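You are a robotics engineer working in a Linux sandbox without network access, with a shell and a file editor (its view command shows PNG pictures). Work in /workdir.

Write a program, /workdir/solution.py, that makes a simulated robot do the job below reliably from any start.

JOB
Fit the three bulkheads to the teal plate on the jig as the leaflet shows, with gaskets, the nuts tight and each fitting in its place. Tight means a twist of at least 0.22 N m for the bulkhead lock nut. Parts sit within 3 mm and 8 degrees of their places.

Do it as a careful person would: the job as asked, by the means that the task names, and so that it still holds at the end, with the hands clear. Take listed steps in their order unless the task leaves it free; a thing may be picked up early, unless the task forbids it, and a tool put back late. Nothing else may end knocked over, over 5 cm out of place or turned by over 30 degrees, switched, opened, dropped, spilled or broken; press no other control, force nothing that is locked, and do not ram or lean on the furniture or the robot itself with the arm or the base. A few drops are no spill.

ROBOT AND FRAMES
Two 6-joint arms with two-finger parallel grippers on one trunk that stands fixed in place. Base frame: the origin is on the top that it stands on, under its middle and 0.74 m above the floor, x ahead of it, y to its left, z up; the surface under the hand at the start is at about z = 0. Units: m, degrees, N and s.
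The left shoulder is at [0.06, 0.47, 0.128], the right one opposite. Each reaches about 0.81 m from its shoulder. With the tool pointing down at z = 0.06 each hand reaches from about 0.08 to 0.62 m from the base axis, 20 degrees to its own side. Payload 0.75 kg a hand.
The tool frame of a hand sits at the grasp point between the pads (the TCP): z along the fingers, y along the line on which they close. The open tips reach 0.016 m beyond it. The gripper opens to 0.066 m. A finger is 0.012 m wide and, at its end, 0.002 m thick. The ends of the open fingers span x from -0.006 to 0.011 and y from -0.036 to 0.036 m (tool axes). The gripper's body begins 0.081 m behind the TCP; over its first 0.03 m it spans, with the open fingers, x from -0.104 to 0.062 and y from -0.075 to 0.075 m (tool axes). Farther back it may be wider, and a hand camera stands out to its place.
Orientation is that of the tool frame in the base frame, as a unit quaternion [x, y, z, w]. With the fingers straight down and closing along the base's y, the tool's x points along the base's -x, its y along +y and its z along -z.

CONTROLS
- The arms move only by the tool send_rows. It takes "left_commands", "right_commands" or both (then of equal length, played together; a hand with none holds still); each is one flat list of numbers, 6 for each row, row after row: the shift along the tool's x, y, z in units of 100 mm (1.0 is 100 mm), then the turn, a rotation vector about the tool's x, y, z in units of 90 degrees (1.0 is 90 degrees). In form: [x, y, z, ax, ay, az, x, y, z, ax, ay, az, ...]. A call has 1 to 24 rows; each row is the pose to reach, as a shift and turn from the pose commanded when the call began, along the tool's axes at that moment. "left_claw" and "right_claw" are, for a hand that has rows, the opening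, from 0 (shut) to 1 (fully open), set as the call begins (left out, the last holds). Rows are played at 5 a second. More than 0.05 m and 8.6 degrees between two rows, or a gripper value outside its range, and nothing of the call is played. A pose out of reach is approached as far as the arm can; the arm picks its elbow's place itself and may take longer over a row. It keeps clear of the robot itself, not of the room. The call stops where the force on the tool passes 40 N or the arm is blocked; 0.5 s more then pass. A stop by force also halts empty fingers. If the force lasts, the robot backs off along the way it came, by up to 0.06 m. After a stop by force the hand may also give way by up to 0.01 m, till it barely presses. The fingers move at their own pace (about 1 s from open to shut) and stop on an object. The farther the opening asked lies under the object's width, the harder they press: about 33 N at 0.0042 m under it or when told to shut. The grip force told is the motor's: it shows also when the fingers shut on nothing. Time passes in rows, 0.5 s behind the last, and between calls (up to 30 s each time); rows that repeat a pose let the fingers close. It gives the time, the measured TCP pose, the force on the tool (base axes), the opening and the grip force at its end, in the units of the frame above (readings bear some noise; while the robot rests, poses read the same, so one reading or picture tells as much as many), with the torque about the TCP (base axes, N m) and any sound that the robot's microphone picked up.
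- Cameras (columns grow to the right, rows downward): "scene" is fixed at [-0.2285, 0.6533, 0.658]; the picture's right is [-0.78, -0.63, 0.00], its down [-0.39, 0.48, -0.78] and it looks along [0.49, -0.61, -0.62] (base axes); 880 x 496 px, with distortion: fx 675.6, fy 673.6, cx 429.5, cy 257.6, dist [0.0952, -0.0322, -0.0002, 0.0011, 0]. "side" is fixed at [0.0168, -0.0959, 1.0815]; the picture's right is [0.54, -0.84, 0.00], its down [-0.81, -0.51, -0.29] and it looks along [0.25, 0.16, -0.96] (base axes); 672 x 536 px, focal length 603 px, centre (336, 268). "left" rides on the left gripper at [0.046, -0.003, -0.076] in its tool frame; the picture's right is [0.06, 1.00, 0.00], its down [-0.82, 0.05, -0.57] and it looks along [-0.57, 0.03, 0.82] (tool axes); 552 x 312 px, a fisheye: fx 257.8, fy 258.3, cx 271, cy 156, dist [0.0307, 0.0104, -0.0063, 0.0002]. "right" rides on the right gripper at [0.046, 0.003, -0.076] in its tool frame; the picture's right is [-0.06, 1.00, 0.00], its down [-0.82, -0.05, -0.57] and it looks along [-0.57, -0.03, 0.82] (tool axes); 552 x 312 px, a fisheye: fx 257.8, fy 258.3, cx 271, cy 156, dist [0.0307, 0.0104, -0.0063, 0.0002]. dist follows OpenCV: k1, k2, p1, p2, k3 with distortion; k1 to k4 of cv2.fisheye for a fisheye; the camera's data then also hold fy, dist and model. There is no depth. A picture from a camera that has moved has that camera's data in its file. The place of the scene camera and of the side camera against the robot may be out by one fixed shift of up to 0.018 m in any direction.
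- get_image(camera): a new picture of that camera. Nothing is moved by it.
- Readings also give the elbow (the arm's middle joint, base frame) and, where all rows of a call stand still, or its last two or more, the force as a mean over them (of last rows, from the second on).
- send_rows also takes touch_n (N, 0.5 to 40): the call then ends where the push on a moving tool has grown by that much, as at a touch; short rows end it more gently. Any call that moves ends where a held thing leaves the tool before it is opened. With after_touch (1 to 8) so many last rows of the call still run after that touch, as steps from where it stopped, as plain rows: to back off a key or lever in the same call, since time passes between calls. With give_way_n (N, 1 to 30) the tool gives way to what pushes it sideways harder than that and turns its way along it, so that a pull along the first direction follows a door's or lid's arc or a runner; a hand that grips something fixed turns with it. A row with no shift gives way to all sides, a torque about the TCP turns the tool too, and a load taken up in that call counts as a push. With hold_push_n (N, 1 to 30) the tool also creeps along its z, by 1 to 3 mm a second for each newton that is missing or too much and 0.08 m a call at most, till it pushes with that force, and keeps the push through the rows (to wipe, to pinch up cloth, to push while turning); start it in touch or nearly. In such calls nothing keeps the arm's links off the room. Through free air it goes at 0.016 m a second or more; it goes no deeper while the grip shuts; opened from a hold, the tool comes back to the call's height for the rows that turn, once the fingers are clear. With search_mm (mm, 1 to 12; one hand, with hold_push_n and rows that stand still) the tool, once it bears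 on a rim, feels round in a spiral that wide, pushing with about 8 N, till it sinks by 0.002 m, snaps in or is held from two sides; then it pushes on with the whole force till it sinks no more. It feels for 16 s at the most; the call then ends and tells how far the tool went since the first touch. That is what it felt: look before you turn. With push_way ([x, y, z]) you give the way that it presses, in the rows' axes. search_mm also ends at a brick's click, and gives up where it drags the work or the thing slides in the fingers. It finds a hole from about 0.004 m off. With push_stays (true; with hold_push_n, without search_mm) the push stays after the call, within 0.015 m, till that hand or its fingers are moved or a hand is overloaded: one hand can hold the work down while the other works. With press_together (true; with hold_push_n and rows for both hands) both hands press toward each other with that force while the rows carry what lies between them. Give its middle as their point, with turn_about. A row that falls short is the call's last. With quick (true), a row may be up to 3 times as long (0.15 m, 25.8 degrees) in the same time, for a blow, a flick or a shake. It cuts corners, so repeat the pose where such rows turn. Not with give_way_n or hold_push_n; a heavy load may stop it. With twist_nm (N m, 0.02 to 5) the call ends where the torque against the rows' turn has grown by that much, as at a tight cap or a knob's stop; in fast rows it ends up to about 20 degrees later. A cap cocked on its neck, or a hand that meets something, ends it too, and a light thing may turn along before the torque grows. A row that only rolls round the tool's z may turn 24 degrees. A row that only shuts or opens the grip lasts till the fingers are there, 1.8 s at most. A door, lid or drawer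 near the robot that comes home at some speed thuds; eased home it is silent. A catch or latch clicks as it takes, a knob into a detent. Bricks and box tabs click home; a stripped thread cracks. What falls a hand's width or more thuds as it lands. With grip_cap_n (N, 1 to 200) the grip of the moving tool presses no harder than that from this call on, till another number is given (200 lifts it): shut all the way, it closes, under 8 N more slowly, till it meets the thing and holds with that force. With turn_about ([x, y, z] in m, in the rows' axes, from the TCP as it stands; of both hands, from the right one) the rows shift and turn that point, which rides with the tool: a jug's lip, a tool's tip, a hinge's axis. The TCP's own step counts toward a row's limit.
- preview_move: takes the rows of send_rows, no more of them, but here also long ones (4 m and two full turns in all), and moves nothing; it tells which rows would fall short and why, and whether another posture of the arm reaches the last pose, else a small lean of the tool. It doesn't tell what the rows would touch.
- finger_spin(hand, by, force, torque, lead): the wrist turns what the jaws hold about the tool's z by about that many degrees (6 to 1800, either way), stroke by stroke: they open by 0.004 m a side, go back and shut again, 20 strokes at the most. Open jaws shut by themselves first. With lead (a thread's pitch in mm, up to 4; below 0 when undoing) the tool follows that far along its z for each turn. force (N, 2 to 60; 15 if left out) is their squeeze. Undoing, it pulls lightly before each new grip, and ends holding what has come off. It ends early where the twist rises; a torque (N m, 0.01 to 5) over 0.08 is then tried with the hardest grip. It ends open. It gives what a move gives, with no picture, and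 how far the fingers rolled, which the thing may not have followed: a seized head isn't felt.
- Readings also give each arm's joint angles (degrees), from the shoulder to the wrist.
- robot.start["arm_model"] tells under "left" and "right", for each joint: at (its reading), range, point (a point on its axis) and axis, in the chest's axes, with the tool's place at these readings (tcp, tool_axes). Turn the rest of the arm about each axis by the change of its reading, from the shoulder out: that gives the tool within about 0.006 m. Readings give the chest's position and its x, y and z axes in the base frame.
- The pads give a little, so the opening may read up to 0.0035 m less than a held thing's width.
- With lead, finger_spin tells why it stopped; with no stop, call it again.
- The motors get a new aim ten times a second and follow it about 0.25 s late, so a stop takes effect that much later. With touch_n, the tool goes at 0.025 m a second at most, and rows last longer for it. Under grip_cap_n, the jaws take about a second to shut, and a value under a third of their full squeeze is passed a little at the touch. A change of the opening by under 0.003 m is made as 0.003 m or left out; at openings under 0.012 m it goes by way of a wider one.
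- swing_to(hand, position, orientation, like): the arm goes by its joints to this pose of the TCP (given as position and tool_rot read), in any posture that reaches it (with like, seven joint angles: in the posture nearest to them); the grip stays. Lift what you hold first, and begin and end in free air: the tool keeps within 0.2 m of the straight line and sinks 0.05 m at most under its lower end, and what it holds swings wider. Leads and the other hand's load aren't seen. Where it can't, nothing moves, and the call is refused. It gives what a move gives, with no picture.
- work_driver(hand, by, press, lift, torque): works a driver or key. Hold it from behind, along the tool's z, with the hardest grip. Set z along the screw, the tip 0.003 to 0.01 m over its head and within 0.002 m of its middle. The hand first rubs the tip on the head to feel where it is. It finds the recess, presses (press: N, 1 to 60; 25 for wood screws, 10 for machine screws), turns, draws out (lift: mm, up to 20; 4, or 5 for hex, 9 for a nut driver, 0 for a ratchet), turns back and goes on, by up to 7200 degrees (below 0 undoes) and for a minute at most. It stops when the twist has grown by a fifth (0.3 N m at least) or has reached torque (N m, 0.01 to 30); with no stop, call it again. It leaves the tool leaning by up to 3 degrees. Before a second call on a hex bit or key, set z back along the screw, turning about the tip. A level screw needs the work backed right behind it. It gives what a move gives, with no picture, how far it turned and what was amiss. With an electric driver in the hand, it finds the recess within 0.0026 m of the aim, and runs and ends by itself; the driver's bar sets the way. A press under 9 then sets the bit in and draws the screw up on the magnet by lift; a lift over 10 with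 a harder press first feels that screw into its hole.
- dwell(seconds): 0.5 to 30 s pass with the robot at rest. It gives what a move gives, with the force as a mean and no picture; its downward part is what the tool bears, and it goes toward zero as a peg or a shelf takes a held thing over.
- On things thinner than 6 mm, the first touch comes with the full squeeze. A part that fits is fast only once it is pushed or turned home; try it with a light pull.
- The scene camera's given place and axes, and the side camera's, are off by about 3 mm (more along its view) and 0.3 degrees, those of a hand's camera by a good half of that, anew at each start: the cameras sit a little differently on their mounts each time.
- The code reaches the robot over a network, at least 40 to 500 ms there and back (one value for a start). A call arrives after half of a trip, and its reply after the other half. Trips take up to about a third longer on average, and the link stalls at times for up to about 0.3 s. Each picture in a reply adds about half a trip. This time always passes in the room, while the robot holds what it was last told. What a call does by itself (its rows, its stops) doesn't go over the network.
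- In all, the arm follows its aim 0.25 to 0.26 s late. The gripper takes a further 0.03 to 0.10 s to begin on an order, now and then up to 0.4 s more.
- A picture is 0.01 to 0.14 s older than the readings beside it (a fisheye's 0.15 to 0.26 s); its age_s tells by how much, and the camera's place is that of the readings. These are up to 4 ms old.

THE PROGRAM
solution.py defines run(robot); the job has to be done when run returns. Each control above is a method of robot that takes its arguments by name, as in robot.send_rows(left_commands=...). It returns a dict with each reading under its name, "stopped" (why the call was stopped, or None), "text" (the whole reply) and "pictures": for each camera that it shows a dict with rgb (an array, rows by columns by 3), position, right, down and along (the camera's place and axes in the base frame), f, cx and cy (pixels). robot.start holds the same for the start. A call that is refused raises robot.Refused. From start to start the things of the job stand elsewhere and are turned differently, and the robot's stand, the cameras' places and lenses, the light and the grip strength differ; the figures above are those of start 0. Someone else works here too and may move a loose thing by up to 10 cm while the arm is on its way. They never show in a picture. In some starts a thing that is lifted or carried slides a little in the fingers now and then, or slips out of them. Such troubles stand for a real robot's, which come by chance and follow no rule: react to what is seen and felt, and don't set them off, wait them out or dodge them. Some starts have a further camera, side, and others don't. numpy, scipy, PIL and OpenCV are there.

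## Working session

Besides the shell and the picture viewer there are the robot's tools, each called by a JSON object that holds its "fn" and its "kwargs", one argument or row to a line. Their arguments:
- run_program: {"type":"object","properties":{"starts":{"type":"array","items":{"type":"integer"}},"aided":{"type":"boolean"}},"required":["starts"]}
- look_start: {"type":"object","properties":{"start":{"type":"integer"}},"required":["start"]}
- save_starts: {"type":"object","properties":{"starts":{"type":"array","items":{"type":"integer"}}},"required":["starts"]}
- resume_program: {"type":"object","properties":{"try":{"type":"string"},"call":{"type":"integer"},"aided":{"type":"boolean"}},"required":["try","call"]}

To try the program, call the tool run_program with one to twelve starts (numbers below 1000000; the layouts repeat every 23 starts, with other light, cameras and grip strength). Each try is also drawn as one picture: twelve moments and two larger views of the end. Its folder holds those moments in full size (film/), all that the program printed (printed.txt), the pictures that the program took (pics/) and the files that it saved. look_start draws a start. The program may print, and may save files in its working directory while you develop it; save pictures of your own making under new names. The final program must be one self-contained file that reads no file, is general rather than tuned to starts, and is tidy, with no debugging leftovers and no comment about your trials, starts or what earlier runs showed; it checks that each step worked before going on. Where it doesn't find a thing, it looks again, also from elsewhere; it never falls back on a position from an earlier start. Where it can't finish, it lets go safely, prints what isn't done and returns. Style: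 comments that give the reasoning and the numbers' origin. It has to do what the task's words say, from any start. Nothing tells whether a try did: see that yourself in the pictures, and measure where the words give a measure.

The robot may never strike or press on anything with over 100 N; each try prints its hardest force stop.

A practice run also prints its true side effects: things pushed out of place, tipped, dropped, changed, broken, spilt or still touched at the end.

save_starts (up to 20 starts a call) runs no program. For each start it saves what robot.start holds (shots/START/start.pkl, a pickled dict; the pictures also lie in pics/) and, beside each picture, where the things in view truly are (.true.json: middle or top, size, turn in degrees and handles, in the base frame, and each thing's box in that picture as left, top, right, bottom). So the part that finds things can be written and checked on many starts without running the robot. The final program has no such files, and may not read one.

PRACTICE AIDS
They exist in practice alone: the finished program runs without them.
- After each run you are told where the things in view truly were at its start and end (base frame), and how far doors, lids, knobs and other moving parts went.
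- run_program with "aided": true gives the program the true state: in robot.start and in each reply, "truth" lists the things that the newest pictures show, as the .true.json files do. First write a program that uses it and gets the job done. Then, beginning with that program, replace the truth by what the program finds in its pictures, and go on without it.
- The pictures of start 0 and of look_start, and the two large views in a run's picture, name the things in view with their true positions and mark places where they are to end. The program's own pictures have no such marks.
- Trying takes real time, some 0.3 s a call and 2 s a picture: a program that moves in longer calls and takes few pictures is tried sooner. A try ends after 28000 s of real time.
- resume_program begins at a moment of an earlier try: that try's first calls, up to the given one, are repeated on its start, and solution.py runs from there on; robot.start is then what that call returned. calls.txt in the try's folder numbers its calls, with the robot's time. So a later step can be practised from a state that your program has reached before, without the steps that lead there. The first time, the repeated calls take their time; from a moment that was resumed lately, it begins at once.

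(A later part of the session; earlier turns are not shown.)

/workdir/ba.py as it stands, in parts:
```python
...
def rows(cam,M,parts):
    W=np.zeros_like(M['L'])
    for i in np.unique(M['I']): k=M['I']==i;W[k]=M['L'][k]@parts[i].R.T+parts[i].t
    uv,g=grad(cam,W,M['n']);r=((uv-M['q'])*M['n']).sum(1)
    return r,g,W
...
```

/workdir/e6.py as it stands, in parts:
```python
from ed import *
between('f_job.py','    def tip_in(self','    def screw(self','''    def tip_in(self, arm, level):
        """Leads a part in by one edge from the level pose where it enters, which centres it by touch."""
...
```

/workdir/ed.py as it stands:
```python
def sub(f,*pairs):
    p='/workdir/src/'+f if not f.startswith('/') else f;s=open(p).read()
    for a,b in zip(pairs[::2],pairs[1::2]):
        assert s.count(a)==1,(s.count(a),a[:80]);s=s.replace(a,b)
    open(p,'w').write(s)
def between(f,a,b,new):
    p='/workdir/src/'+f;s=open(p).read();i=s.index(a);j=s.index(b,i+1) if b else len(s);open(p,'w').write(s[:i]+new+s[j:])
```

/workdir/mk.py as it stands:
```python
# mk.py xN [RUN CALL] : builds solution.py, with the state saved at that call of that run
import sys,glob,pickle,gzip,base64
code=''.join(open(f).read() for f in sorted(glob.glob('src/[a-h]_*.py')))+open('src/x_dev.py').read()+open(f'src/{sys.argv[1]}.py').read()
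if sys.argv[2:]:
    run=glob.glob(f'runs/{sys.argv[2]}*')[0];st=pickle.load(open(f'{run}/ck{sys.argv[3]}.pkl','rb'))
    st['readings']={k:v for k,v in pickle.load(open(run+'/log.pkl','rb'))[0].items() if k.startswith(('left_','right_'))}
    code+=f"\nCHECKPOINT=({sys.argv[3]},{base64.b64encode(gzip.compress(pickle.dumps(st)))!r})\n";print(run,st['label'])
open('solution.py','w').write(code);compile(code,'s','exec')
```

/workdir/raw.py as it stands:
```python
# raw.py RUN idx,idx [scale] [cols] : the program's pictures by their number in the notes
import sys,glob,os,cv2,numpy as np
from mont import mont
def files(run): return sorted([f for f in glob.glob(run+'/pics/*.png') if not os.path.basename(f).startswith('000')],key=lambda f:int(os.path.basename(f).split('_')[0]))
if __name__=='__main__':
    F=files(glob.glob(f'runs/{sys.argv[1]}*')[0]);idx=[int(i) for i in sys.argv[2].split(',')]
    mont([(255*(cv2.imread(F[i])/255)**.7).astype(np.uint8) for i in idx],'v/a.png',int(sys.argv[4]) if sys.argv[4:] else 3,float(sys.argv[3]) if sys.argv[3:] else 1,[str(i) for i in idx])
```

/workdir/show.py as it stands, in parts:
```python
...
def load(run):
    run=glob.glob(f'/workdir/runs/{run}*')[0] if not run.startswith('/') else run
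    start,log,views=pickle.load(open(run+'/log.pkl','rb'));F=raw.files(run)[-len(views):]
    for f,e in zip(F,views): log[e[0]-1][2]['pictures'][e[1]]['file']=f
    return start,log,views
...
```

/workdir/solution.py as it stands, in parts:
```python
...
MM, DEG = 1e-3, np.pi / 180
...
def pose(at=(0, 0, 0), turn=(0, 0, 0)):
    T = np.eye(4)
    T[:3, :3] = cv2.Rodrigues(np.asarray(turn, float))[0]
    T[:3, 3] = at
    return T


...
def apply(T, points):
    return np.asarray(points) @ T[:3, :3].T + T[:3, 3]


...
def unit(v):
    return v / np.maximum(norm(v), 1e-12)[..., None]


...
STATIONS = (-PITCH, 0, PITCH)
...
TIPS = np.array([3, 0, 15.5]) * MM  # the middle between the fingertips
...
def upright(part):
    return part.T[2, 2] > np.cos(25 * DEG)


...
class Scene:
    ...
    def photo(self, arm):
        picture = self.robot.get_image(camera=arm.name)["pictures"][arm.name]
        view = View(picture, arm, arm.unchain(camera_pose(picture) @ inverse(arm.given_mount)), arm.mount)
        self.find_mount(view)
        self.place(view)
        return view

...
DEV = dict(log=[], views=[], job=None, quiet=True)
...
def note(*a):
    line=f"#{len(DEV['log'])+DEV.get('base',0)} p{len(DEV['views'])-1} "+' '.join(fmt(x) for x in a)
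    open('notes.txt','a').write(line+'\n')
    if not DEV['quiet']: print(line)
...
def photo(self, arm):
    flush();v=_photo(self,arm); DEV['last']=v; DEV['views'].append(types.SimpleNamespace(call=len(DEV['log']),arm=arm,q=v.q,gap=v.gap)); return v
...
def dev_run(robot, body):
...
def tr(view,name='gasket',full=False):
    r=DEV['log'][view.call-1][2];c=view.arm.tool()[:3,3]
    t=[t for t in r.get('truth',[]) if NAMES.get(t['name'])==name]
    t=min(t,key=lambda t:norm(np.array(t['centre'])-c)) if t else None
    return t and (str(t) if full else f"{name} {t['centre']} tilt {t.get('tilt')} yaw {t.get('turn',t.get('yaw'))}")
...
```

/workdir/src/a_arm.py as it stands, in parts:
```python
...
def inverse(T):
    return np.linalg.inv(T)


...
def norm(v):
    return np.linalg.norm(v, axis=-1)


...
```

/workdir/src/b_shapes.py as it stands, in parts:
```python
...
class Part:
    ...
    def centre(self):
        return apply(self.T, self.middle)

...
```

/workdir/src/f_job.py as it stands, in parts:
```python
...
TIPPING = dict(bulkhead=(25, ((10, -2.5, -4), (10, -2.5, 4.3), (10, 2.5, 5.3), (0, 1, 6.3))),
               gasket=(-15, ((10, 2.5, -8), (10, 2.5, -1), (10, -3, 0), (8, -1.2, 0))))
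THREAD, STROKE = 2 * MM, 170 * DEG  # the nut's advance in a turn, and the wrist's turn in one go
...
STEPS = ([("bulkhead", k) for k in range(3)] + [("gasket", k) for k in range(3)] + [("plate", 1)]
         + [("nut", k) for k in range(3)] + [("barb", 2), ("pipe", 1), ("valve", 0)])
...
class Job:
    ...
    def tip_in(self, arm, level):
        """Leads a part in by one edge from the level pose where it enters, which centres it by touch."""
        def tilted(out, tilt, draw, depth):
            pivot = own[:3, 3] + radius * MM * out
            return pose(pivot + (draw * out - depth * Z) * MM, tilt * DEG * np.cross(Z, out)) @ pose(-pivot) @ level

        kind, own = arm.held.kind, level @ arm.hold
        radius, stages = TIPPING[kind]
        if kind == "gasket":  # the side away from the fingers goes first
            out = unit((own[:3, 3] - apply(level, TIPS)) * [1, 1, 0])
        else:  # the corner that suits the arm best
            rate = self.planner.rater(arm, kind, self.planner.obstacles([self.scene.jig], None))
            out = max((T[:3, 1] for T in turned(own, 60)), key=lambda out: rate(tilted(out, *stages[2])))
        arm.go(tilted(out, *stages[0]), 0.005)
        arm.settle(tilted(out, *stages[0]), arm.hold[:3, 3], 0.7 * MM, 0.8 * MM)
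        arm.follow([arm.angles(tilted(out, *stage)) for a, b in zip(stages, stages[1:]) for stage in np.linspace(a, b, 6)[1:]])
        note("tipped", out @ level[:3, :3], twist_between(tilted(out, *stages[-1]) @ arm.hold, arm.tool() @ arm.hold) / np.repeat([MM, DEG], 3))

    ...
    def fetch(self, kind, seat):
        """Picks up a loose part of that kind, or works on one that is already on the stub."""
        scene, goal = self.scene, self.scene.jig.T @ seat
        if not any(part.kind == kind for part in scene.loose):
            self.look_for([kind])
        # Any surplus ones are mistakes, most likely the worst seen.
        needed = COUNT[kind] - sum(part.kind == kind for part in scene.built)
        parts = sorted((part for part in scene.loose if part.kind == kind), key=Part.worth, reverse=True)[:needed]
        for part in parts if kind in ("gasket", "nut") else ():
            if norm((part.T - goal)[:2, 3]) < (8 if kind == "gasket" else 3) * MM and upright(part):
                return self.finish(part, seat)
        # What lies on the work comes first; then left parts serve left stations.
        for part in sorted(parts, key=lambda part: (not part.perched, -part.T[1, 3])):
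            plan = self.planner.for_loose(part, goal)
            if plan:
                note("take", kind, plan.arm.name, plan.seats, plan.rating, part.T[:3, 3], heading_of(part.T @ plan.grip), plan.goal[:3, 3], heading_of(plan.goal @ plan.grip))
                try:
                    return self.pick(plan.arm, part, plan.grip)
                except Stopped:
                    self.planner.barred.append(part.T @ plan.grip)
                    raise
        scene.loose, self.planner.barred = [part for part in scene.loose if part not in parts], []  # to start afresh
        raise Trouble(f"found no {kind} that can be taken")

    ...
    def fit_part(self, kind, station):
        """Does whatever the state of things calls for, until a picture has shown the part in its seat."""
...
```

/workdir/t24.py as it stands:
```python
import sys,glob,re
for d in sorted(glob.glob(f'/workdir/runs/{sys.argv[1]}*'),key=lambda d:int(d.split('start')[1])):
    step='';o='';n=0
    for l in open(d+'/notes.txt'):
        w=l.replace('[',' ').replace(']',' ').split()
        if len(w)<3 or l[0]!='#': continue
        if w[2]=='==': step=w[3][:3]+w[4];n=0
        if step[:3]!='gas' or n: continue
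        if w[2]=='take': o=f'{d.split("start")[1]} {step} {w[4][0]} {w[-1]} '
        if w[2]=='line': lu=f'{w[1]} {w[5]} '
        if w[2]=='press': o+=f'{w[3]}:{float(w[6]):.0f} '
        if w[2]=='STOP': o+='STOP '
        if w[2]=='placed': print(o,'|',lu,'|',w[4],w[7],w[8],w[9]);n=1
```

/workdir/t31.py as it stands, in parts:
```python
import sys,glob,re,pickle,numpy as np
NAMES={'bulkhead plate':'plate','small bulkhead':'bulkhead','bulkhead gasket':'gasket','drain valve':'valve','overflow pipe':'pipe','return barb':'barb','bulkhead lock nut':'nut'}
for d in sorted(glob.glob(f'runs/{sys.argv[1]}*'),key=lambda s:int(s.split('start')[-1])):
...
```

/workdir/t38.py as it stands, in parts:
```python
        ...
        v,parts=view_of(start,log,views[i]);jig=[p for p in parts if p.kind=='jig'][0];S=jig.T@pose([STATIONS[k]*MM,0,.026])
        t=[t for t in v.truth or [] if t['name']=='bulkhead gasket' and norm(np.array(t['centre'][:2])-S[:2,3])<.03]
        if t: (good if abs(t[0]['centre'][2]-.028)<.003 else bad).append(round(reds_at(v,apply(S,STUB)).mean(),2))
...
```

```bash
cd /workdir && sed -n 1,110p src/b_shapes.py; python show.py 033_start10 5,6,7,8 1.6 2 130,60,420,290 r; python t24.py 028 | tail -45
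```

```text
# ---------------------------------------------------------------- shapes (sizes given in mm)

# Typical colours, for a table of (185, 183, 175). "shade" is the inside of the valve or of a nut.
PALETTE = dict(table=(185, 183, 175), wood=(175, 140, 100), orange=(190, 95, 35), red=(175, 60, 40),
               teal=(55, 140, 132), black=(42, 42, 44), grey=(80, 82, 88), blue=(35, 65, 135),
               white=(215, 213, 208), shade=(110, 108, 104), bore=(36, 38, 44))
COLOUR = {name: number for number, name in enumerate(PALETTE)}
LOG_COLOUR = np.log(np.array(list(PALETTE.values())) + 8.0)
MURKY = np.isin(list(PALETTE), ("black", "grey", "shade"))  # gloss and shadow make these alike
FAR = 9.0  # the depth of a ray that hits nothing


class Circle:
    def __init__(self, diameter, x=0):
        self.radius, self.centre = diameter / 2 * MM, np.array([x * MM, 0])

    def span(self, eye, rays):
        """The depths at which rays enter and leave the outline, seen along z."""
        off = eye[:2] - self.centre
        a, b = np.maximum((rays[:, :2] ** 2).sum(1), 1e-12), rays[:, :2] @ off
        root = b * b - a * (off @ off - self.radius ** 2)
        half = np.sqrt(np.maximum(root, 0))
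        return np.where(root > 0, (-b - half) / a, FAR), np.where(root > 0, (half - b) / a, -FAR)

    def rim(self, spacing):
        """Points on the outline and its directions there."""
        turns = np.linspace(0, 2 * np.pi, max(16, int(2 * np.pi * self.radius / spacing)), endpoint=False)
        out = np.c_[np.cos(turns), np.sin(turns)]
        return self.centre + self.radius * out, out[:, ::-1] * [-1, 1]

    def uprights(self, eye):
        """Where the upright edges of the silhouette stand."""
        off = eye[:2] - self.centre
        if norm(off) < 1.2 * self.radius:
            return np.zeros((0, 2))
        turns = np.arctan2(off[1], off[0]) + np.array([1, -1]) * np.arccos(self.radius / norm(off))
        return self.centre + self.radius * np.c_[np.cos(turns), np.sin(turns)]


class Polygon:
    """Convex and anticlockwise; the methods are those of Circle."""

    def __init__(self, corners):
        self.corners = np.array(corners) * MM
        self.sides = np.roll(self.corners, -1, 0) - self.corners
        self.normals = unit(self.sides[:, ::-1] * [1, -1])

    def span(self, eye, rays):
        slope = rays[:, :2] @ self.normals.T + 1e-12
        depth = (self.normals * (self.corners - eye[:2])).sum(1) / slope
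        return np.where(slope < 0, depth, -FAR).max(1), np.where(slope > 0, depth, FAR).min(1)

    def rim(self, spacing):
        points = [np.linspace(corner, corner + side, int(norm(side) / spacing) + 3)[1:-1]
                  for corner, side in zip(self.corners, self.sides)]
        return np.vstack(points), np.repeat(unit(self.sides), [len(p) for p in points], 0)

    def uprights(self, eye):
        return self.corners


def hexagon(flats, x=0):
    turns = (np.arange(6) + 0.5) * 60 * DEG
    return Polygon(np.c_[np.cos(turns), np.sin(turns)] * flats / np.sqrt(3) + [x, 0])


def box(length, width, x=0):
    return Polygon(np.array([[1, -1], [1, 1], [-1, 1], [-1, -1]]) * [length / 2, width / 2] + [x, 0])


class Solid:
    """An outline drawn up from z0 to z1, less its holes."""

    def __init__(self, colour, z0, z1, outer, *holes):
        # The inner walls of the valve and of the jig's pockets lie in deep shade.
        self.colour, self.inner = COLOUR[colour], COLOUR[dict(white="shade", orange="black").get(colour, colour)]
        self.z0, self.z1, self.outer, self.holes = z0 * MM, z1 * MM, outer, holes
        spacing = (6 if len(outer.rim(3 * MM)[0]) > 100 else 3) * MM
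        rims = [outer.rim(spacing)] + [hole.rim(3 * MM) for hole in holes]
        flat, ways = (np.vstack(column) for column in zip(*rims))
        self.points = np.vstack([np.insert(flat, 2, z, 1) for z in (self.z0, self.z1)])
        self.ways = np.tile(np.insert(ways, 2, 0, 1), (2, 1))

    def hit(self, eye, rays):
        """Depth and colour of what each ray meets first."""
        # Seen from nearly above, the side of a black flange mirrors the ground and only its top shows.
        mirrors = self.colour == COLOUR["black"] and self.z0 == 0 and norm(eye[:2]) < 0.5 * eye[2]
        ends = (np.array([[self.z1 - 0.01 * MM if mirrors else self.z0], [self.z1]]) - eye[2]) / (rays[:, 2] + 1e-12)
        near, far = self.outer.span(eye, rays)
        near, far = np.maximum(near, ends.min(0)), np.minimum(far, ends.max(0))
        colour = np.full(len(rays), self.colour)
        for hole in self.holes:
            enter, leave = hole.span(eye, rays)
            inside = (enter <= near) & (near < leave)
            near[inside], colour[inside] = leave[inside], self.inner
        return np.where((0 < near) & (near < far), near, FAR), colour

    def edges(self, eye):
        """Points that may lie on an edge as seen from the eye, and the edge's direction."""
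        feet = self.outer.uprights(eye)
        heights = np.arange(self.z0 + 1.5 * MM, self.z1 - 1 * MM, 3 * MM)
        points = np.c_[np.repeat(feet, len(heights), 0), np.tile(heights, len(feet))]
        return np.vstack([self.points, points]), np.vstack([self.ways, np.tile(Z, (len(points), 1))])


def turned_part(colour, stages, *holes):
    """Round stages, each a diameter and the height where it ends."""
    floors = [0] + [top for _, top in stages]
0 gas0 l h-74/l0 0:23 0:20 0:19 5:17 10:14 10:9 10:4 STOP  | p52 0.70  | 0.60 5.3 -8.2 -6.9
0 gas1 l h-74/l0 0:23 0:20 0:20 5:19 10:12 10:6 10:-1  | p59 0.69  | 0.43 -0.4 -0.3 -0.5
0 gas2 r h76/l0 0:22 0:21 5:19 10:15 10:11 10:8 STOP  | p65 0.67  | 0.33 1.3 -0.7 0.1
2 gas0 l h-76/l0 0:24 0:21 0:20 5:15 5:12 5:8 5:5 5:1 5:1  | p43 0.74  | 0.44 1.9 -0.3 0.3
2 gas1 r h90/l0 0:23 0:21 5:17 5:17 10:10 10:3 10:2 15:-0  | p50 0.82  | 0.44 1.1 0.3 0.2
2 gas2 r h75/l0 0:23 0:21 5:15 5:11 5:6 5:0  | p56 0.81  | 0.35 1.7 -0.3 0.2
3 gas0 l h-75/l0 0:22 0:21 5:21 10:21 15:6 15:-1  | p98 0.68  | 0.33 -0.8 -0.4 -0.3
3 gas1 r h105/l0 0:22 0:21 5:20 10:19 15:19 20:19 25:19  | p105 0.72  | 0.78 20.0 -20.6 -5.0
3 gas2 r h75/l0 0:23 0:22 5:19 5:17 10:11 10:5 STOP  | p114 0.77  | 0.40 0.5 0.7 -0.0
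4 gas0 r h91/l0 0:24 0:20 0:20 5:18 10:14 10:9 10:4 10:1 10:0  | p42 0.67  | 0.41 1.7 0.5 -0.0
4 gas1 r h76/l0 0:23 0:20 5:18 10:18 15:18 20:18 STOP  | p48 0.83  | 0.80 18.4 -17.5 4.0
4 gas2 r h61/l0 0:22 0:21 5:20 10:18 15:14 15:8 15:-0  | p57 0.72  | 0.23 2.2 0.1 0.6
5 gas0 l h-75/l0 0:22 0:20 5:16 5:14 10:9 10:1  | p43 0.75  | 0.28 2.7 0.5 -0.4
5 gas1 r h135/l0 0:24 0:20 0:19 5:18 10:15 10:12 15:4 15:4 20:-1  | p51 0.76  | 0.26 0.2 -0.1 0.3
5 gas2 l h-120/l0 0:23 0:20 0:19 5:16 5:15 10:6 STOP  | p125 0.75  | 0.22 0.1 0.4 -0.5
6 gas0 r h90/l0 0:24 0:21 0:20 5:19 10:12 10:6 10:-1  | p189 0.75  | 0.34 0.5 0.5 0.0
6 gas1 r h75/l0 0:24 0:22 5:20 10:14 10:9 10:0  | p195 0.83  | 0.37 3.3 -0.5 -0.3
6 gas2 r h60/l0 0:22 0:21 5:17 5:13 5:10 5:6 5:0  | p202 0.81  | 0.48 -0.6 0.1 -0.2
7 gas0 r h30/l0 0:22 0:21 5:19 10:13 10:7 STOP  | p88 0.56  | 0.27 0.8 0.8 0.1
9 gas0 l h-74/l0 0:22 0:20 5:18 10:16 10:13 10:10 10:8 STOP  | p40 0.68  | 0.32 3.1 0.1 0.1
9 gas1 l h-74/l0 0:22 0:19 5:17 5:14 10:10 10:-1  | p48 0.75  | 0.49 1.2 -1.0 -0.8
9 gas2 r h91/l0 0:22 0:22 5:20 10:17 10:15 15:6 STOP  | p55 0.74  | 0.39 0.8 0.4 0.4
10 gas0 l h-91/l0 0:25 0:22 0:21 5:19 10:17 15:12 15:7 15:4 15:-0  | p40 0.70  | 0.36 2.4 -0.4 -0.4
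10 gas1 r h74/l0 0:24 0:21 5:20 10:19 15:19 STOP  | p46 0.84  | 0.59 17.0 -21.4 5.6
10 gas2 r h74/l0 0:23 0:20 5:18 10:14 10:9 10:4 10:-0  | p77 0.79  | 0.12 0.8 0.1 -0.2
11 gas0 l h-75/l0 0:23 0:20 0:19 5:16 5:13 5:10 5:5 5:-1  | p47 0.74  | 0.50 0.1 -0.5 -0.0
11 gas1 l h-75/l0 0:22 0:21 5:16 5:13 5:10 5:6 5:2 5:-1  | p53 0.68  | 0.29 -0.3 -0.4 -0.3
11 gas2 r h75/l0 0:22 0:20 5:18 10:12 10:7 STOP  | p64 0.78  | 0.27 1.0 0.0 -0.5
13 gas0 l h-75/l0 0:22 0:21 5:20 10:15 10:11 10:9 15:4 15:-1  | p59 0.57  | 0.51 0.6 -0.3 -0.2
13 gas1 l h-75/l0 0:24 0:21 0:20 5:16 5:12 5:9 5:5 5:1 5:0  | p65 0.65  | 0.51 2.7 -0.7 -0.0
13 gas2 r h75/l0 0:22 0:21 5:16 5:11 5:6 5:-0  | p73 0.73  | 0.40 1.0 0.5 0.1
```

View /workdir/v/a.png

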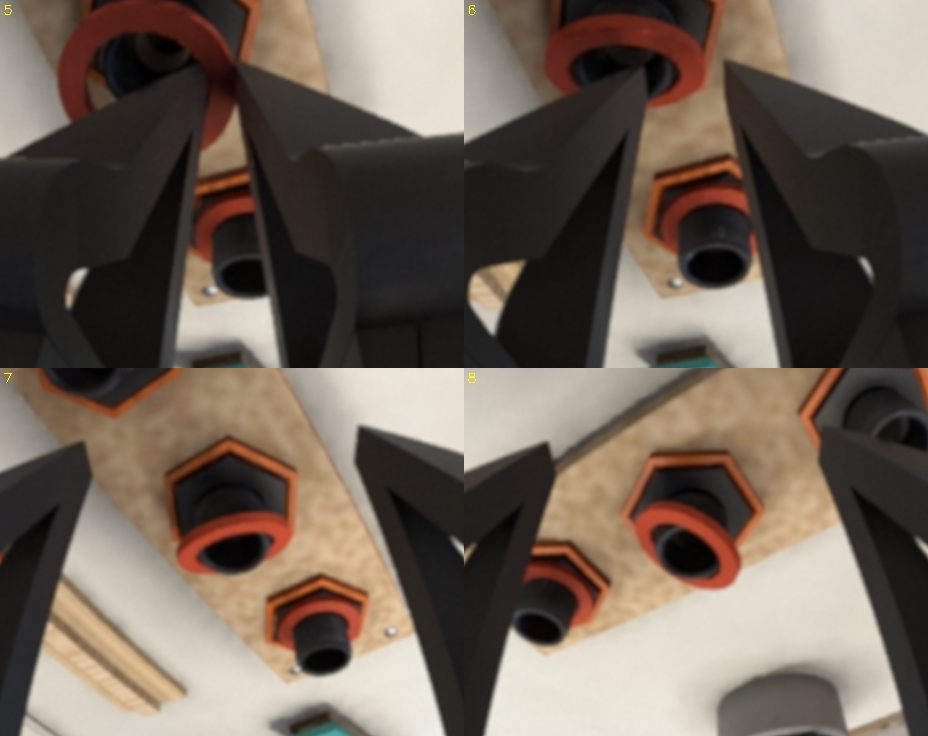

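```bash
cd /workdir && sed -n 110,172p src/b_shapes.py; cat show.py t37.py; python t24.py 031 | cut -c1-130
```

```text
    floors = [0] + [top for _, top in stages]
    return [Solid(colour, floor, top, Circle(diameter), *holes) for floor, (diameter, top) in zip(floors, stages)]


# Measured from close pictures. Each origin is in the middle of the underside; the long things
# lie along x, and the valve's handle is at +x. Deep bores are left out: they are as dark as their rims.
PITCH = 85
STATIONS = (-PITCH, 0, PITCH)
SHAPES = dict(
    jig=[Solid("wood", 0, 18, box(280, 88.7))]
    + [Solid("orange", 18, 24, hexagon(54, x), hexagon(46, x)) for x in STATIONS],
    bulkhead=[Solid("black", 0, 8.5, hexagon(44.2)), Solid("black", 8.5, 32, Circle(27.5))],
    gasket=turned_part("red", [(44, 4)], Circle(30)),
    plate=[Solid("teal", 0, 8, box(250, 58), *[Circle(31, x) for x in STATIONS])],
    nut=turned_part("black", [(45.6, 3), (41, 15)]) + [Solid("shade", z, z + 0.1, Circle(30.5)) for z in (-0.1, 15)],
    barb=turned_part("grey", [(20.4, 29), (30, 43), (18, 67), (16, 73)]) + [Solid("bore", 73, 73.1, Circle(11.8))],
    pipe=turned_part("blue", [(20.4, 71), (28.5, 95)]),
    valve=turned_part("white", [(20.4, 26), (28, 44.5), (36, 64), (32, 66)])
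    + [Solid("shade", 66, 66.5, Circle(21.3)), Solid("white", 66, 88, Circle(28.5), Circle(21.3)),
       Solid("white", 47, 57, box(9, 9.5, 21.5)), Solid("red", 31, 78, box(8, 10.4, 29.7))])


class Part:
    def __init__(self, kind, T, perched=False):
        self.kind, self.T, self.solids = kind, T, SHAPES[kind]
        self.perched = perched  # it lies on something whose height and slope are not known
        self.origin = None  # where it was picked up
        self.seat, self.felt = None, False  # once built: its pose on the jig, and that it was felt to be home
        self.cloud = np.vstack([solid.points for solid in self.solids])
        self.middle = (self.cloud.min(0) + self.cloud.max(0)) / 2
        self.radius = norm(self.cloud - self.middle).max() + 2 * MM
        self.height = self.cloud[:, 2].max()
        # The share of its outline that a picture bore out, and what is fair: white hardly shows on the table.
        self.score, self.fair, self.distance = 0.0, 0.45 if kind == "valve" else 0.6, FAR

    def seen_in(self, view):
        self.distance = norm(self.centre() - view.eye)
        return self

    def worth(self):
        """A near picture tells more than a far one."""
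        return self.score - self.fair - self.distance

    def centre(self):
        return apply(self.T, self.middle)

    def points(self):
        return apply(self.T, self.cloud)


def cast(parts, eye, rays):
    """Depth, colour and index of the part that each ray meets first."""
    depth, colour, who = np.full(len(rays), FAR), np.zeros(len(rays), int), np.full(len(rays), -1)
    for index, part in enumerate(parts):
        off = part.centre() - eye
        near = np.nonzero(off @ off - (rays @ off) ** 2 < part.radius ** 2)[0]
        own_eye, own_rays = apply(inverse(part.T), eye), rays[near] @ part.T[:3, :3]
        for solid in part.solids if len(near) else []:
            its_depth, its_colour = solid.hit(own_eye, own_rays)
            nearer = its_depth < depth[near]
            hits = near[nearer]
            depth[hits], colour[hits], who[hits] = its_depth[nearer], its_colour[nearer], index
    return depth, colour, who
# show.py RUN idx,idx,... [scale] [cols] [crop x0,y0,x1,y1] 
from dev import *
import raw
exec(source())
def load(run):
    run=glob.glob(f'/workdir/runs/{run}*')[0] if not run.startswith('/') else run
    start,log,views=pickle.load(open(run+'/log.pkl','rb'));F=raw.files(run)[-len(views):]
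    for f,e in zip(F,views): log[e[0]-1][2]['pictures'][e[1]]['file']=f
    return start,log,views
def view_of(start,log,entry):
    call,name,q,gap,snap=entry[:5]
    a=Arm(types.SimpleNamespace(start=start),name);a.gap=gap;pic=dict(log[call-1][2]['pictures'][name])
    if 'rgb' not in pic: pic['rgb']=cv2.imread(pic['file'])[...,::-1].copy()
    a.mount=inverse(a.chain(a.q)[0])@camera_pose(start['pictures'][name])
    if name not in MOUNTS.setdefault(id(start),{}):
        a.given_mount=a.mount;a.gap=OPEN;Scene.find_mount(View(start['pictures'][name],a,a.q,a.mount));MOUNTS[id(start)][name]=a.mount;a.gap=gap
    a.mount=entry[5] if len(entry)>5 else MOUNTS[id(start)][name]
    v=View(pic,a,q,a.mount);parts=[];v.truth=log[call-1][2].get('truth')
    if snap:
        v.T=snap[0]
        for k,T,sc in snap[1]: p=Part(k,T);p.score=sc;parts.append(p)
    return v,parts
MOUNTS={}
if __name__=='__main__':
    start,log,views=load(sys.argv[1]);ims=[];sc=float(sys.argv[3]) if len(sys.argv)>3 else 1
    idx=[int(i) for i in sys.argv[2].split(',')]
    for i in idx:
        v,parts=view_of(start,log,views[i])
        if 'g' in sys.argv[6:]: v.light=v.light**.55
        im=draw(v,parts if 'r' not in sys.argv[6:] else [],scale=sc,text=False)
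        if len(sys.argv)>5 and sys.argv[5]!='-': x0,y0,x1,y1=[int(int(z)*sc) for z in sys.argv[5].split(',')];im=im[y0:y1,x0:x1].copy()
        ims.append(im)
    mont(ims,'v/a.png',int(sys.argv[4]) if len(sys.argv)>4 else 3,1,[str(i) for i in idx])
import sys,glob,re,collections
out=collections.defaultdict(list)
for d in sorted(glob.glob(f'runs/{sys.argv[1]}*')):
    off=None
    for l in open(d+'/notes.txt'):
        w=l.replace('[',' ').replace(']',' ').split()
        if len(w)<3: continue
        if w[2]=='==': kind=w[3]
        if w[2]=='offset': off=float(w[3]),float(w[4])
        if w[2]=='pushed' and off: out[kind].append((off,float(w[5])>2.5));off=None
        if w[2]=='inserted' and off: out[kind].append((off,float(w[3])>dict(nut=1,bulkhead=2).get(kind,4)));off=None
for k,v in out.items():
    print(k,'MISS',sorted(o for o,b in v if b),'\n   ok',' '.join(f'{o[0]},{o[1]}' for o in sorted(o for o,b in v if not b)))
1 gas0 l h-75/l0 0:24 0:22 0:20 5:19 10:14 10:10 10:7 10:2 10:0  | p77 0.77  | 0.69 1.9 -0.3 -0.7
1 gas1 l h-105/l0 STOP 0:23 0:19 0:16 0:11 0:7 0:3 0:2 5:1 10:1 15:1 20:1  | p77 0.77  | 0.00 1.1 0.1 0.2
1 gas2 r h75/l0 0:23 0:21 5:18 5:16 10:10 10:0  | p92 0.77  | 0.71 1.1 0.6 0.4
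8 gas0 l h-74/l0 0:22 0:21 5:20 10:16 10:13 10:10 10:7 10:4 10:-1  | p49 0.71  | 0.64 1.9 -1.1 0.4
8 gas1 r h106/l0 0:24 0:21 0:21 5:20 10:20 15:20 20:20 25:20  | p55 0.82  | 0.00 0.2 -0.0 -0.0
12 gas0 r h75/l0 0:25 0:23 5:22 10:16 10:8 10:-1  | p45 0.73  | 0.65 2.4 0.1 -1.1
12 gas1 r h75/l0 0:26 0:23 0:21 5:17 5:14 5:11 5:8 5:5 5:-1  | p52 0.74  | 0.57 0.0 0.2 -0.2
12 gas2 r h60/l0 0:24 0:21 0:21 5:16 5:12 5:8 5:4 STOP  | p58 0.74  | 0.62 5.2 0.7 0.1
14 gas0 l h-74/l0 0:25 0:21 0:20 5:16 5:12 5:10 5:6 5:2 5:-1  | p43 0.70  | 0.59 0.8 -1.0 1.1
14 gas1 l h-74/l0 0:23 0:21 0:20 5:18 5:18 10:17 15:12 15:8 15:-1  | p50 0.76  | 0.61 0.8 -0.5 -0.1
14 gas2 l h-119/l0 0:25 0:22 0:20 5:19 10:19 15:19 20:19 25:19  | p57 0.73  | 0.80 17.1 16.9 -16.4
15 gas0 l h-90/l0 0:24 0:22 5:20 10:18 15:14 15:6 15:-0  | p42 0.73  | 0.67 1.2 -0.7 0.5
15 gas1 r h75/l0 0:26 0:24 5:20 5:20 10:18 15:14 15:8 15:3 15:-0  | p48 0.79  | 0.41 2.3 0.4 0.3
15 gas2 r h75/l0 0:24 0:21 0:21 5:18 10:12 10:6 10:-0  | p54 0.78  | 0.57 1.1 -0.1 -0.2
16 gas0 l h-90/l0 0:24 0:21 0:20 5:18 10:12 10:5 10:-1  | p49 0.70  | 0.81 0.8 -0.3 0.5
16 gas1 r h75/l0 0:26 0:26 5:25 10:22 10:22 15:15 15:12 15:9 20:3 20:-0  | p56 0.77  | 0.57 0.7 1.1 -0.2
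16 gas2 r h75/l0 0:24 0:21 0:20 5:16 5:12 5:7 5:3 5:0  | p64 0.76  | 0.77 -0.3 -0.0 1.0
17 gas0 l h-75/l0 0:24 0:21 0:20 5:20 10:17 10:13 10:10 10:9 15:-1  | p41 0.68  | 0.69 0.8 -0.4 0.7
17 gas1 l h-75/l0 0:25 0:22 0:21 5:19 10:18 15:15 15:11 15:6 15:-1  | p47 0.66  | 0.69 0.3 -0.1 -0.3
17 gas2 r h75/l0 0:24 0:23 5:23 10:17 10:13 10:9 10:5 10:5 15:5 20:5 25:5  | p53 0.80  | 0.79 4.7 0.3 -0.2
18 gas0 l h-90/l0 0:23 0:22 5:21 10:21 15:11 15:0  | p40 0.79  | 0.71 1.6 0.1 0.8
18 gas1 r h75/l0 0:24 0:22 0:21 5:20 10:19 15:14 15:10 15:6 15:-0  | p46 0.82  | 0.86 -0.1 0.0 0.1
18 gas2 r h75/l0 0:24 0:22 0:21 5:20 10:15 10:11 10:8 10:-0  | p53 0.78  | 0.84 0.1 -0.1 0.1
19 gas0 l h-75/l0 0:24 0:23 5:20 5:19 10:14 10:9 10:5 STOP  | p45 0.71  | 0.66 0.3 -0.6 -0.6
19 gas1 l h-105/l0 0:24 0:21 0:21 5:20 10:18 10:15 15:11 15:8 15:2 15:-0  | p51 0.74  | 0.69 1.3 -1.0 -0.6
19 gas2 l h-165/l0 0:26 5:21 5:18 5:17 10:14 10:11 10:7 10:4 10:-0  | p58 0.75  | 0.67 2.3 -0.1 0.9
20 gas0 l h-75/l0 0:25 0:22 0:22 5:22 10:21 15:17 15:15 20:6 20:4 STOP  | p42 0.69  | 0.69 6.3 -1.8 0.4
20 gas1 r h75/l0 0:23 0:20 5:20 10:20 15:14 15:-0  | p53 0.80  | 0.39 2.9 0.3 0.4
20 gas2 r h75/l0 0:23 0:21 5:19 10:13 10:7 10:-0  | p59 0.79  | 0.63 -0.0 0.1 0.1
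22 gas0 l h-76/l0 0:24 0:20 0:19 5:17 10:13 10:9 10:5 10:-1  | p55 0.76  | 0.79 0.3 -0.7 -0.1
22 gas1 l h-76/l0 0:24 0:21 0:20 5:16 5:14 10:5 STOP  | p61 0.62  | 0.66 1.3 -0.0 -0.2
22 gas2 l h-136/l0 0:24 0:20 0:17 0:14 0:10 0:7 0:6 5:6 10:6 15:6 20:6 25:5  | p70 0.72  | 0.26 13.4 -10.2 -2.5
```

```bash
cd /workdir && cat > t39.py <<'EOF'
# true offset of the held part from its stub at the last line-up picture, tool axes, less the deliberate offset
from show import *
import collections
NAME=dict(gasket='bulkhead gasket',nut='bulkhead lock nut',barb='return barb',pipe='overflow pipe')
out=collections.defaultdict(list)
for d in sorted(sum((glob.glob(f'runs/{r}*') for r in sys.argv[1:]),[])):
    start,log,views=pickle.load(open(d+'/log.pkl','rb'));rows=[];kind=None
    for l in open(d+'/notes.txt'):
        w=l.replace('[',' ').replace(']',' ').split()
        if len(w)<3: continue
        if w[2]=='==': kind=w[3]
        if w[2:4]==['line','up']: last=[int(w[1][1:]),np.array(w[6:9],float),np.zeros(3)]
        if w[2]=='offset': last[2]=np.array(w[3:6],float)
        if kind in NAME and w[2] in('pushed','inserted') and last: rows.append((kind,last,float(w[5] if w[2]=='pushed' else w[3])));last=None
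    for kind,(i,rest,off),left in rows:
        call,name,q,gap,snap=views[i][:5];tr=log[call-1][2].get('truth') or []
        tool=snap[0]@inverse(views[i][5])
        g=[t for t in tr if t['name']==NAME[kind]];b=[t for t in tr if t['name']=='small bulkhead']
        if not g or not b: continue
        g=min(g,key=lambda t:norm(np.array(t['centre'])-tool[:3,3]));b=min(b,key=lambda t:norm(np.array(t['centre'])-g['centre']))
        e=(np.array(g['centre'])-b['centre'])*1e3
        if norm(e[:2])>6: continue
        h=[T for k,T,s in snap[1] if k==kind][-1]
        zerr=g['centre'][2]*1e3-Part(kind,h).centre()[2]*1e3
        e[2]=0;et=e@tool[:3,:3];res=et+(rest*[1,1,0])@tool[:3,:3]-off
        out[kind].append([*et[:2],*res[:2],zerr,left,name=='left'])
for k,v in out.items():
    v=np.array(v);print(k,len(v),'error mean',v[:,2:5].mean(0).round(2).tolist(),'sd',v[:,2:5].std(0).round(2).tolist(),'L',v[v[:,6]>0,2:4].mean(0).round(2).tolist(),'R',v[v[:,6]==0,2:4].mean(0).round(2).tolist())
v=np.array(out['gasket']);print(v[v[:,5]>7][:,[0,1,4,5]].round(1).tolist());print(v[v[:,5]<7][:,:2].round(1).tolist())
EOF
python t39.py 028 031
```

```text
Traceback (most recent call last):
  File "/workdir/t39.py", line 14, in <module>
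    if kind in NAME and w[2] in('pushed','inserted') and last: rows.append((kind,last,float(w[5] if w[2]=='pushed' else w[3])));last=None
                                                                                            ~^^^
IndexError: list index out of range
```

```bash
cd /workdir && grep -h "pushed" runs/028_start3/notes.txt runs/031_start8/notes.txt | head -12; sed -i "s/float(w\[5\] if w\[2\]=='pushed' else w\[3\])/float(w[-1] if w[2]=='pushed' else w[3])/" t39.py; python t39.py 028 031
```

```text
#497 p98 pushed -0.75
#543 p105 pushed 18.70
#565 p108 pushed -0.68
#600 p114 pushed 0.22
#213 p49 pushed 0 True -0.69
#261 p55 pushed 0 False 20.36
#284 p58 pushed 90 True -4.82
#1012 p331 pushed 90 False 7.56
#1025 p331 pushed 0 False 9.21
#1038 p331 pushed 45 False 9.10
#1061 p331 pushed 135 False 9.89
#1358 p447 pushed 90 True 1.48
gasket 64 error mean [-0.14, -0.42, -0.31] sd [0.78, 0.9, 0.6] L [-0.07, -0.36] R [-0.21, -0.48]
nut 56 error mean [-0.15, -0.14, 0.03] sd [0.76, 0.76, 0.59] L [-0.15, -0.63] R [-0.15, 0.06]
barb 26 error mean [-0.14, -0.18, 1.92] sd [0.69, 0.76, 2.0] L [0.6, -1.3] R [-0.17, -0.13]
pipe 15 error mean [0.06, -0.42, -0.9] sd [0.55, 0.79, 1.09] L [-0.22, -0.44] R [0.39, -0.39]
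[[-1.0, 0.3, -0.7, 19.4], [0.0, 0.0, 0.9, 18.7], [0.0, 0.0, 0.6, 18.2], [-2.1, -0.7, 0.7, 19.1], [-1.9, -0.5, -0.5, 20.4], [-1.5, 1.5, -2.0, 7.6], [-0.7, -3.5, 1.1, 10.1]]
[[-1.7, -1.5], [0.0, 0.0], [-0.2, -1.0], [-0.0, -2.0], [1.0, -0.3], [-0.2, 1.0], [-1.0, -0.2], [-0.3, -1.0], [1.2, -0.7], [0.0, 0.0], [1.0, -0.3], [-0.7, -1.2], [-1.9, -0.5], [0.7, -1.2], [1.2, -0.7], [-0.3, -1.0], [0.0, 0.0], [0.0, 0.0], [-0.3, 1.0], [-0.7, -0.7], [-0.7, 0.7], [0.0, 0.0], [-0.3, -1.0], [0.0, 0.0], [-0.5, 0.9], [0.3, -1.0], [-0.7, -1.2], [-1.0, -1.0], [0.7, 1.2], [1.2, 0.7], [-1.8, -2.6], [0.0, 0.0], [0.0, 0.0], [0.0, 0.0], [0.5, -1.9], [1.0, 2.0], [-1.9, 0.5], [-0.7, 1.2], [0.0, 0.0], [-1.0, 0.3], [1.2, 0.7], [0.0, 0.0], [1.2, -0.7], [-2.0, 1.0], [1.0, 2.0], [0.0, 0.0], [1.0, -0.3], [1.4, 2.4], [1.0, -0.3], [-1.0, -0.3], [-1.0, 2.0], [0.0, 0.0], [0.0, 0.0], [0.2, -1.0], [-1.2, 0.7], [-1.4, -1.4], [-1.0, -0.3]]
```

```bash
cd /workdir && grep -n "^TIPS" src/*.py; cat > e8.py <<'EOF'
from ed import *
sub('f_job.py','''gasket=(-15, ((10, 2.5, -8), (10, 2.5, -1), (10, -3, 0), (8, -1.2, 0))))''','''gasket=(0, ((12, 2.5, -6), (12, 2.5, 0), (12, -1.8, 0), (8, -1.5, 0))))''',
'''        if kind == "gasket":  # the side away from the fingers goes first
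            out = unit((own[:3, 3] - apply(level, TIPS)) * [1, 1, 0])
''','''        if kind == "gasket":  # along the pads, which is the way that the push cannot right it
            out = unit(-level[:3, 0] * [1, 1, 0])
''',
'''            if norm((part.T - goal)[:2, 3]) < (8 if kind == "gasket" else 3) * MM and upright(part):
''','''            off = norm((part.T - goal)[:2, 3])
            if off < 12 * MM if kind == "gasket" else off < 3 * MM and upright(part):
''')
EOF
python e8.py; cat > src/x18.py <<'EOF'
# gaskets only, each off by a set amount along the tool's axes
OFF=[0*X];DIRS=OFFSETS
_over=Job.over;_line=Job.line_up
def line_up(self,arm,seat):
    a=DIRS.pop(0);T=_over(self,arm,seat,54);OFF[0]=MM*(T[:3,:3]@np.array([*a,0])*[1,1,0]);_line(self,arm,seat);note('offset',OFF[0]@arm.tool()[:3,:3]*1e3)
Job.over=lambda s,*a:pose(OFF[0])@_over(s,*a);Job.line_up=line_up
_hang=Job.hang_gasket
def hang(self,arm,seat):
    _hang(self,arm,seat);self.scene.photo(arm);note('HUNG',tr(DEV['views'][-1],'gasket'))
Job.hang_gasket=hang
Job.finish=lambda self,part,seat:1/0
def body(job):
    for kind,k in STEPS[len(job.scene.built):6]:
        try: job.fit_part(kind,k)
        except ZeroDivisionError:
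            p=min((p for p in job.scene.loose if p.kind=='gasket'),key=lambda p:norm(p.T[:3,3]-apply(job.scene.jig.T,[STATIONS[k]*MM,0,0])))
            job.scene.loose.remove(p);p.seat=inverse(job.scene.jig.T)@p.T;job.scene.built.append(p)
        note('TRUE',tr(DEV['views'][-1],kind))
def run(robot): dev_run(robot,body)
EOF
grep "== gasket 0" runs/028_start{10,2,4,11}/notes.txt
cat > g.sh <<'EOF'
# g.sh RUN CALL OFFSETS
python mk.py x18 $1 $2 && sed -i "s/DIRS=OFFSETS/DIRS=$3/" solution.py
EOF
cat > gn.sh <<'EOF'
d=$(ls -d runs/*/ | tail -1); grep -h "offset\|tipped\|HUNG\|pushed\|TRUE\|LOST\|TROUBLE\|Error\|SLID" $d/notes.txt | cut -c1-150
EOF
```

```text
src/c_view.py:9:TIPS = np.array([3, 0, 15.5]) * MM  # the middle between the fingertips
runs/028_start10/notes.txt:#122 p35 == gasket 0
runs/028_start2/notes.txt:#139 p38 == gasket 0
runs/028_start4/notes.txt:#123 p36 == gasket 0
runs/028_start11/notes.txt:#166 p42 == gasket 0
```

```bash
cd /workdir && sh g.sh 028_start10 122 "[(-1.6,0),(-1.6,0),(1.6,0)]"
```

```text
runs/028_start10 ('gasket', 0)
```

{"fn": "resume_program", "kwargs": {
  "try": "028_start10",
  "call": 122,
  "aided": true
}}

```text
start 10: the program ran to its end; ended at 509 s after 150 calls; force stops 0; side effects: none; picture: runs/034_start10/film.png
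truly, at the start (base frame, m): bulkhead plate middle [0.26, 0.283, 0.024], turned -84.0 degrees; small bulkhead middle [0.056, 0.186, 0.016], turned 102.0 degrees; bulkhead gasket middle [0.357, 0.049, 0.019], turned -93.0 degrees; small bulkhead middle [0.108, 0.299, 0.016], turned -106.0 degrees; bulkhead gasket middle [0.353, -0.02, 0.019], turned -93.0 degrees; small bulkhead middle [0.49, 0.204, 0.016], turned -140.0 degrees; bulkhead gasket middle [0.349, -0.09, 0.019], turned -93.0 degrees; drain valve middle [0.36, -0.365, 0.044], turned 177.0 degrees; overflow pipe middle [0.363, -0.175, 0.048], turned -86.0 degrees; return barb middle [0.036, -0.312, 0.037], turned 98.0 degrees; bulkhead lock nut middle [0.047, -0.163, 0.008], turned 174.0 degrees; bulkhead lock nut middle [0.152, -0.245, 0.008], turned 4.0 degrees; bulkhead lock nut middle [0.366, -0.27, 0.008], turned -168.0 degrees; fitting board middle [0.275, -0.33, 0.014], turned -90.0 degrees; gasket board middle [0.353, -0.02, 0.009], turned -93.0 degrees; bulkhead leaflet middle [0.568, -0.075, 0.133], turned -99.0 degrees
truly, at the end (base frame, m): bulkhead plate middle [0.26, 0.283, 0.024], turned -84.0 degrees; small bulkhead middle [0.208, -0.136, 0.034], turned 90.0 degrees; bulkhead gasket middle [0.207, 0.035, 0.028], turned -84.0 degrees; small bulkhead middle [0.207, 0.035, 0.034], turned -90.0 degrees; bulkhead gasket middle [0.208, -0.049, 0.046], turned -105.0 degrees; small bulkhead middle [0.208, -0.051, 0.034], turned 150.0 degrees; bulkhead gasket middle [0.208, -0.136, 0.028], turned -106.0 degrees; drain valve middle [0.36, -0.365, 0.044], turned 177.0 degrees; overflow pipe middle [0.363, -0.175, 0.048], turned -86.0 degrees; return barb middle [0.036, -0.312, 0.037], turned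 98.0 degrees; bulkhead lock nut middle [0.047, -0.163, 0.008], turned 174.0 degrees; bulkhead lock nut middle [0.152, -0.245, 0.008], turned 4.0 degrees; bulkhead lock nut middle [0.366, -0.27, 0.008], turned -168.0 degrees; gasket board middle [0.353, -0.021, 0.009], turned -93.0 degrees; fitting board middle [0.275, -0.33, 0.014], turned -90.0 degrees; bulkhead leaflet middle [0.568, -0.075, 0.133], turned -99.0 degrees
```

```bash
cd /workdir; sh gn.sh
```

```text
#157 p6 offset [-1.6 0.0 -0.0]
#162 p6 tipped [-1.0 0.0 -0.0] [0.6 -0.1 0.5 0.1 -0.2 0.0]
#165 p7 HUNG gasket [0.206, 0.034, 0.048] tilt 13 yaw -83.0
#176 p7 pushed 0 True -0.76
#179 p8 TRUE gasket [0.207, 0.035, 0.028] tilt 0 yaw -84.0
#200 p13 offset [-1.6 -0.0 -0.0]
#204 p13 tipped [-1.0 -0.0 -0.0] [-0.2 0.3 0.6 0.0 0.1 0.4]
#207 p14 HUNG gasket [0.208, -0.049, 0.047] tilt 19 yaw -106.0
#217 p14 pushed 0 False 19.71
#222 p16 TRUE gasket [0.208, -0.049, 0.046] tilt 26 yaw -105.0
#245 p22 offset [1.6 0.0 0.0]
#250 p22 tipped [-1.0 0.0 -0.0] [0.0 1.2 1.1 0.1 0.1 0.2]
#253 p23 HUNG gasket [0.208, -0.135, 0.047] tilt 8 yaw -106.0
#265 p23 pushed 0 True 0.32
#272 p25 TRUE gasket [0.208, -0.136, 0.028] tilt 0 yaw -106.0
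```

```bash
cd /workdir; sed -n '/== gasket 1/,/== gasket 2/p' runs/034_start10/notes.txt | cut -c1-140 | grep -v " press "; python show.py 034_start10 11,12,13,14 2.2 2 130,50,350,230 g
```

```text
#179 p8 == gasket 1
#179 p8 take gasket right True 1.92 [0.353 -0.029 0.017] h85/l0 [0.207 -0.055 0.026] h74/l0
#184 p9 closely ('gasket', np.float64(0.7)) [-3.5 4.4 0.0]
#186 p10 closely ('gasket', np.float64(0.71)) [-0.040 -0.155 0.045]
#192 p10 gripped gasket 6.80 23.70 [-0.7 -0.3 0.3]
#194 p11 hold 0.72 0.88 [0.1 -0.1 0.2 0.0 -0.6 0.0]
#197 p12 calibrated [2.7 -4.4 -0.1]
#197 p12 line up 0.51 0.84 [-1.6 3.8 -22.3 -0.6 -0.2 0.0]
#200 p13 calibrated [0.561 -0.329 -0.153]
#200 p13 line up 0.51 0.84 [-0.1 -0.4 -0.6 -0.1 0.2 -0.1]
#200 p13 offset [-1.6 -0.0 -0.0]
#204 p13 tipped [-1.0 -0.0 -0.0] [-0.2 0.3 0.6 0.0 0.1 0.4]
#207 p14 HUNG gasket [0.208, -0.049, 0.047] tilt 19 yaw -106.0
#217 p14 pushed 0 False 19.71
#220 p15 at seat [0.0 0.0 4.2 0.0 0.0 0.0]
#220 p15 placed gasket 0.42 [0.3 1.1 17.5 -22.7 7.3 -0.3]
#222 p16 at seat [0.0 2.9 7.0 7.1 4.1 0.0]
#222 p16 placed gasket 0.71 [-0.4 0.4 17.9 -24.5 6.9 0.1]
#222 p16 TRUE gasket [0.208, -0.049, 0.046] tilt 26 yaw -105.0
#222 p16 == gasket 2
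```

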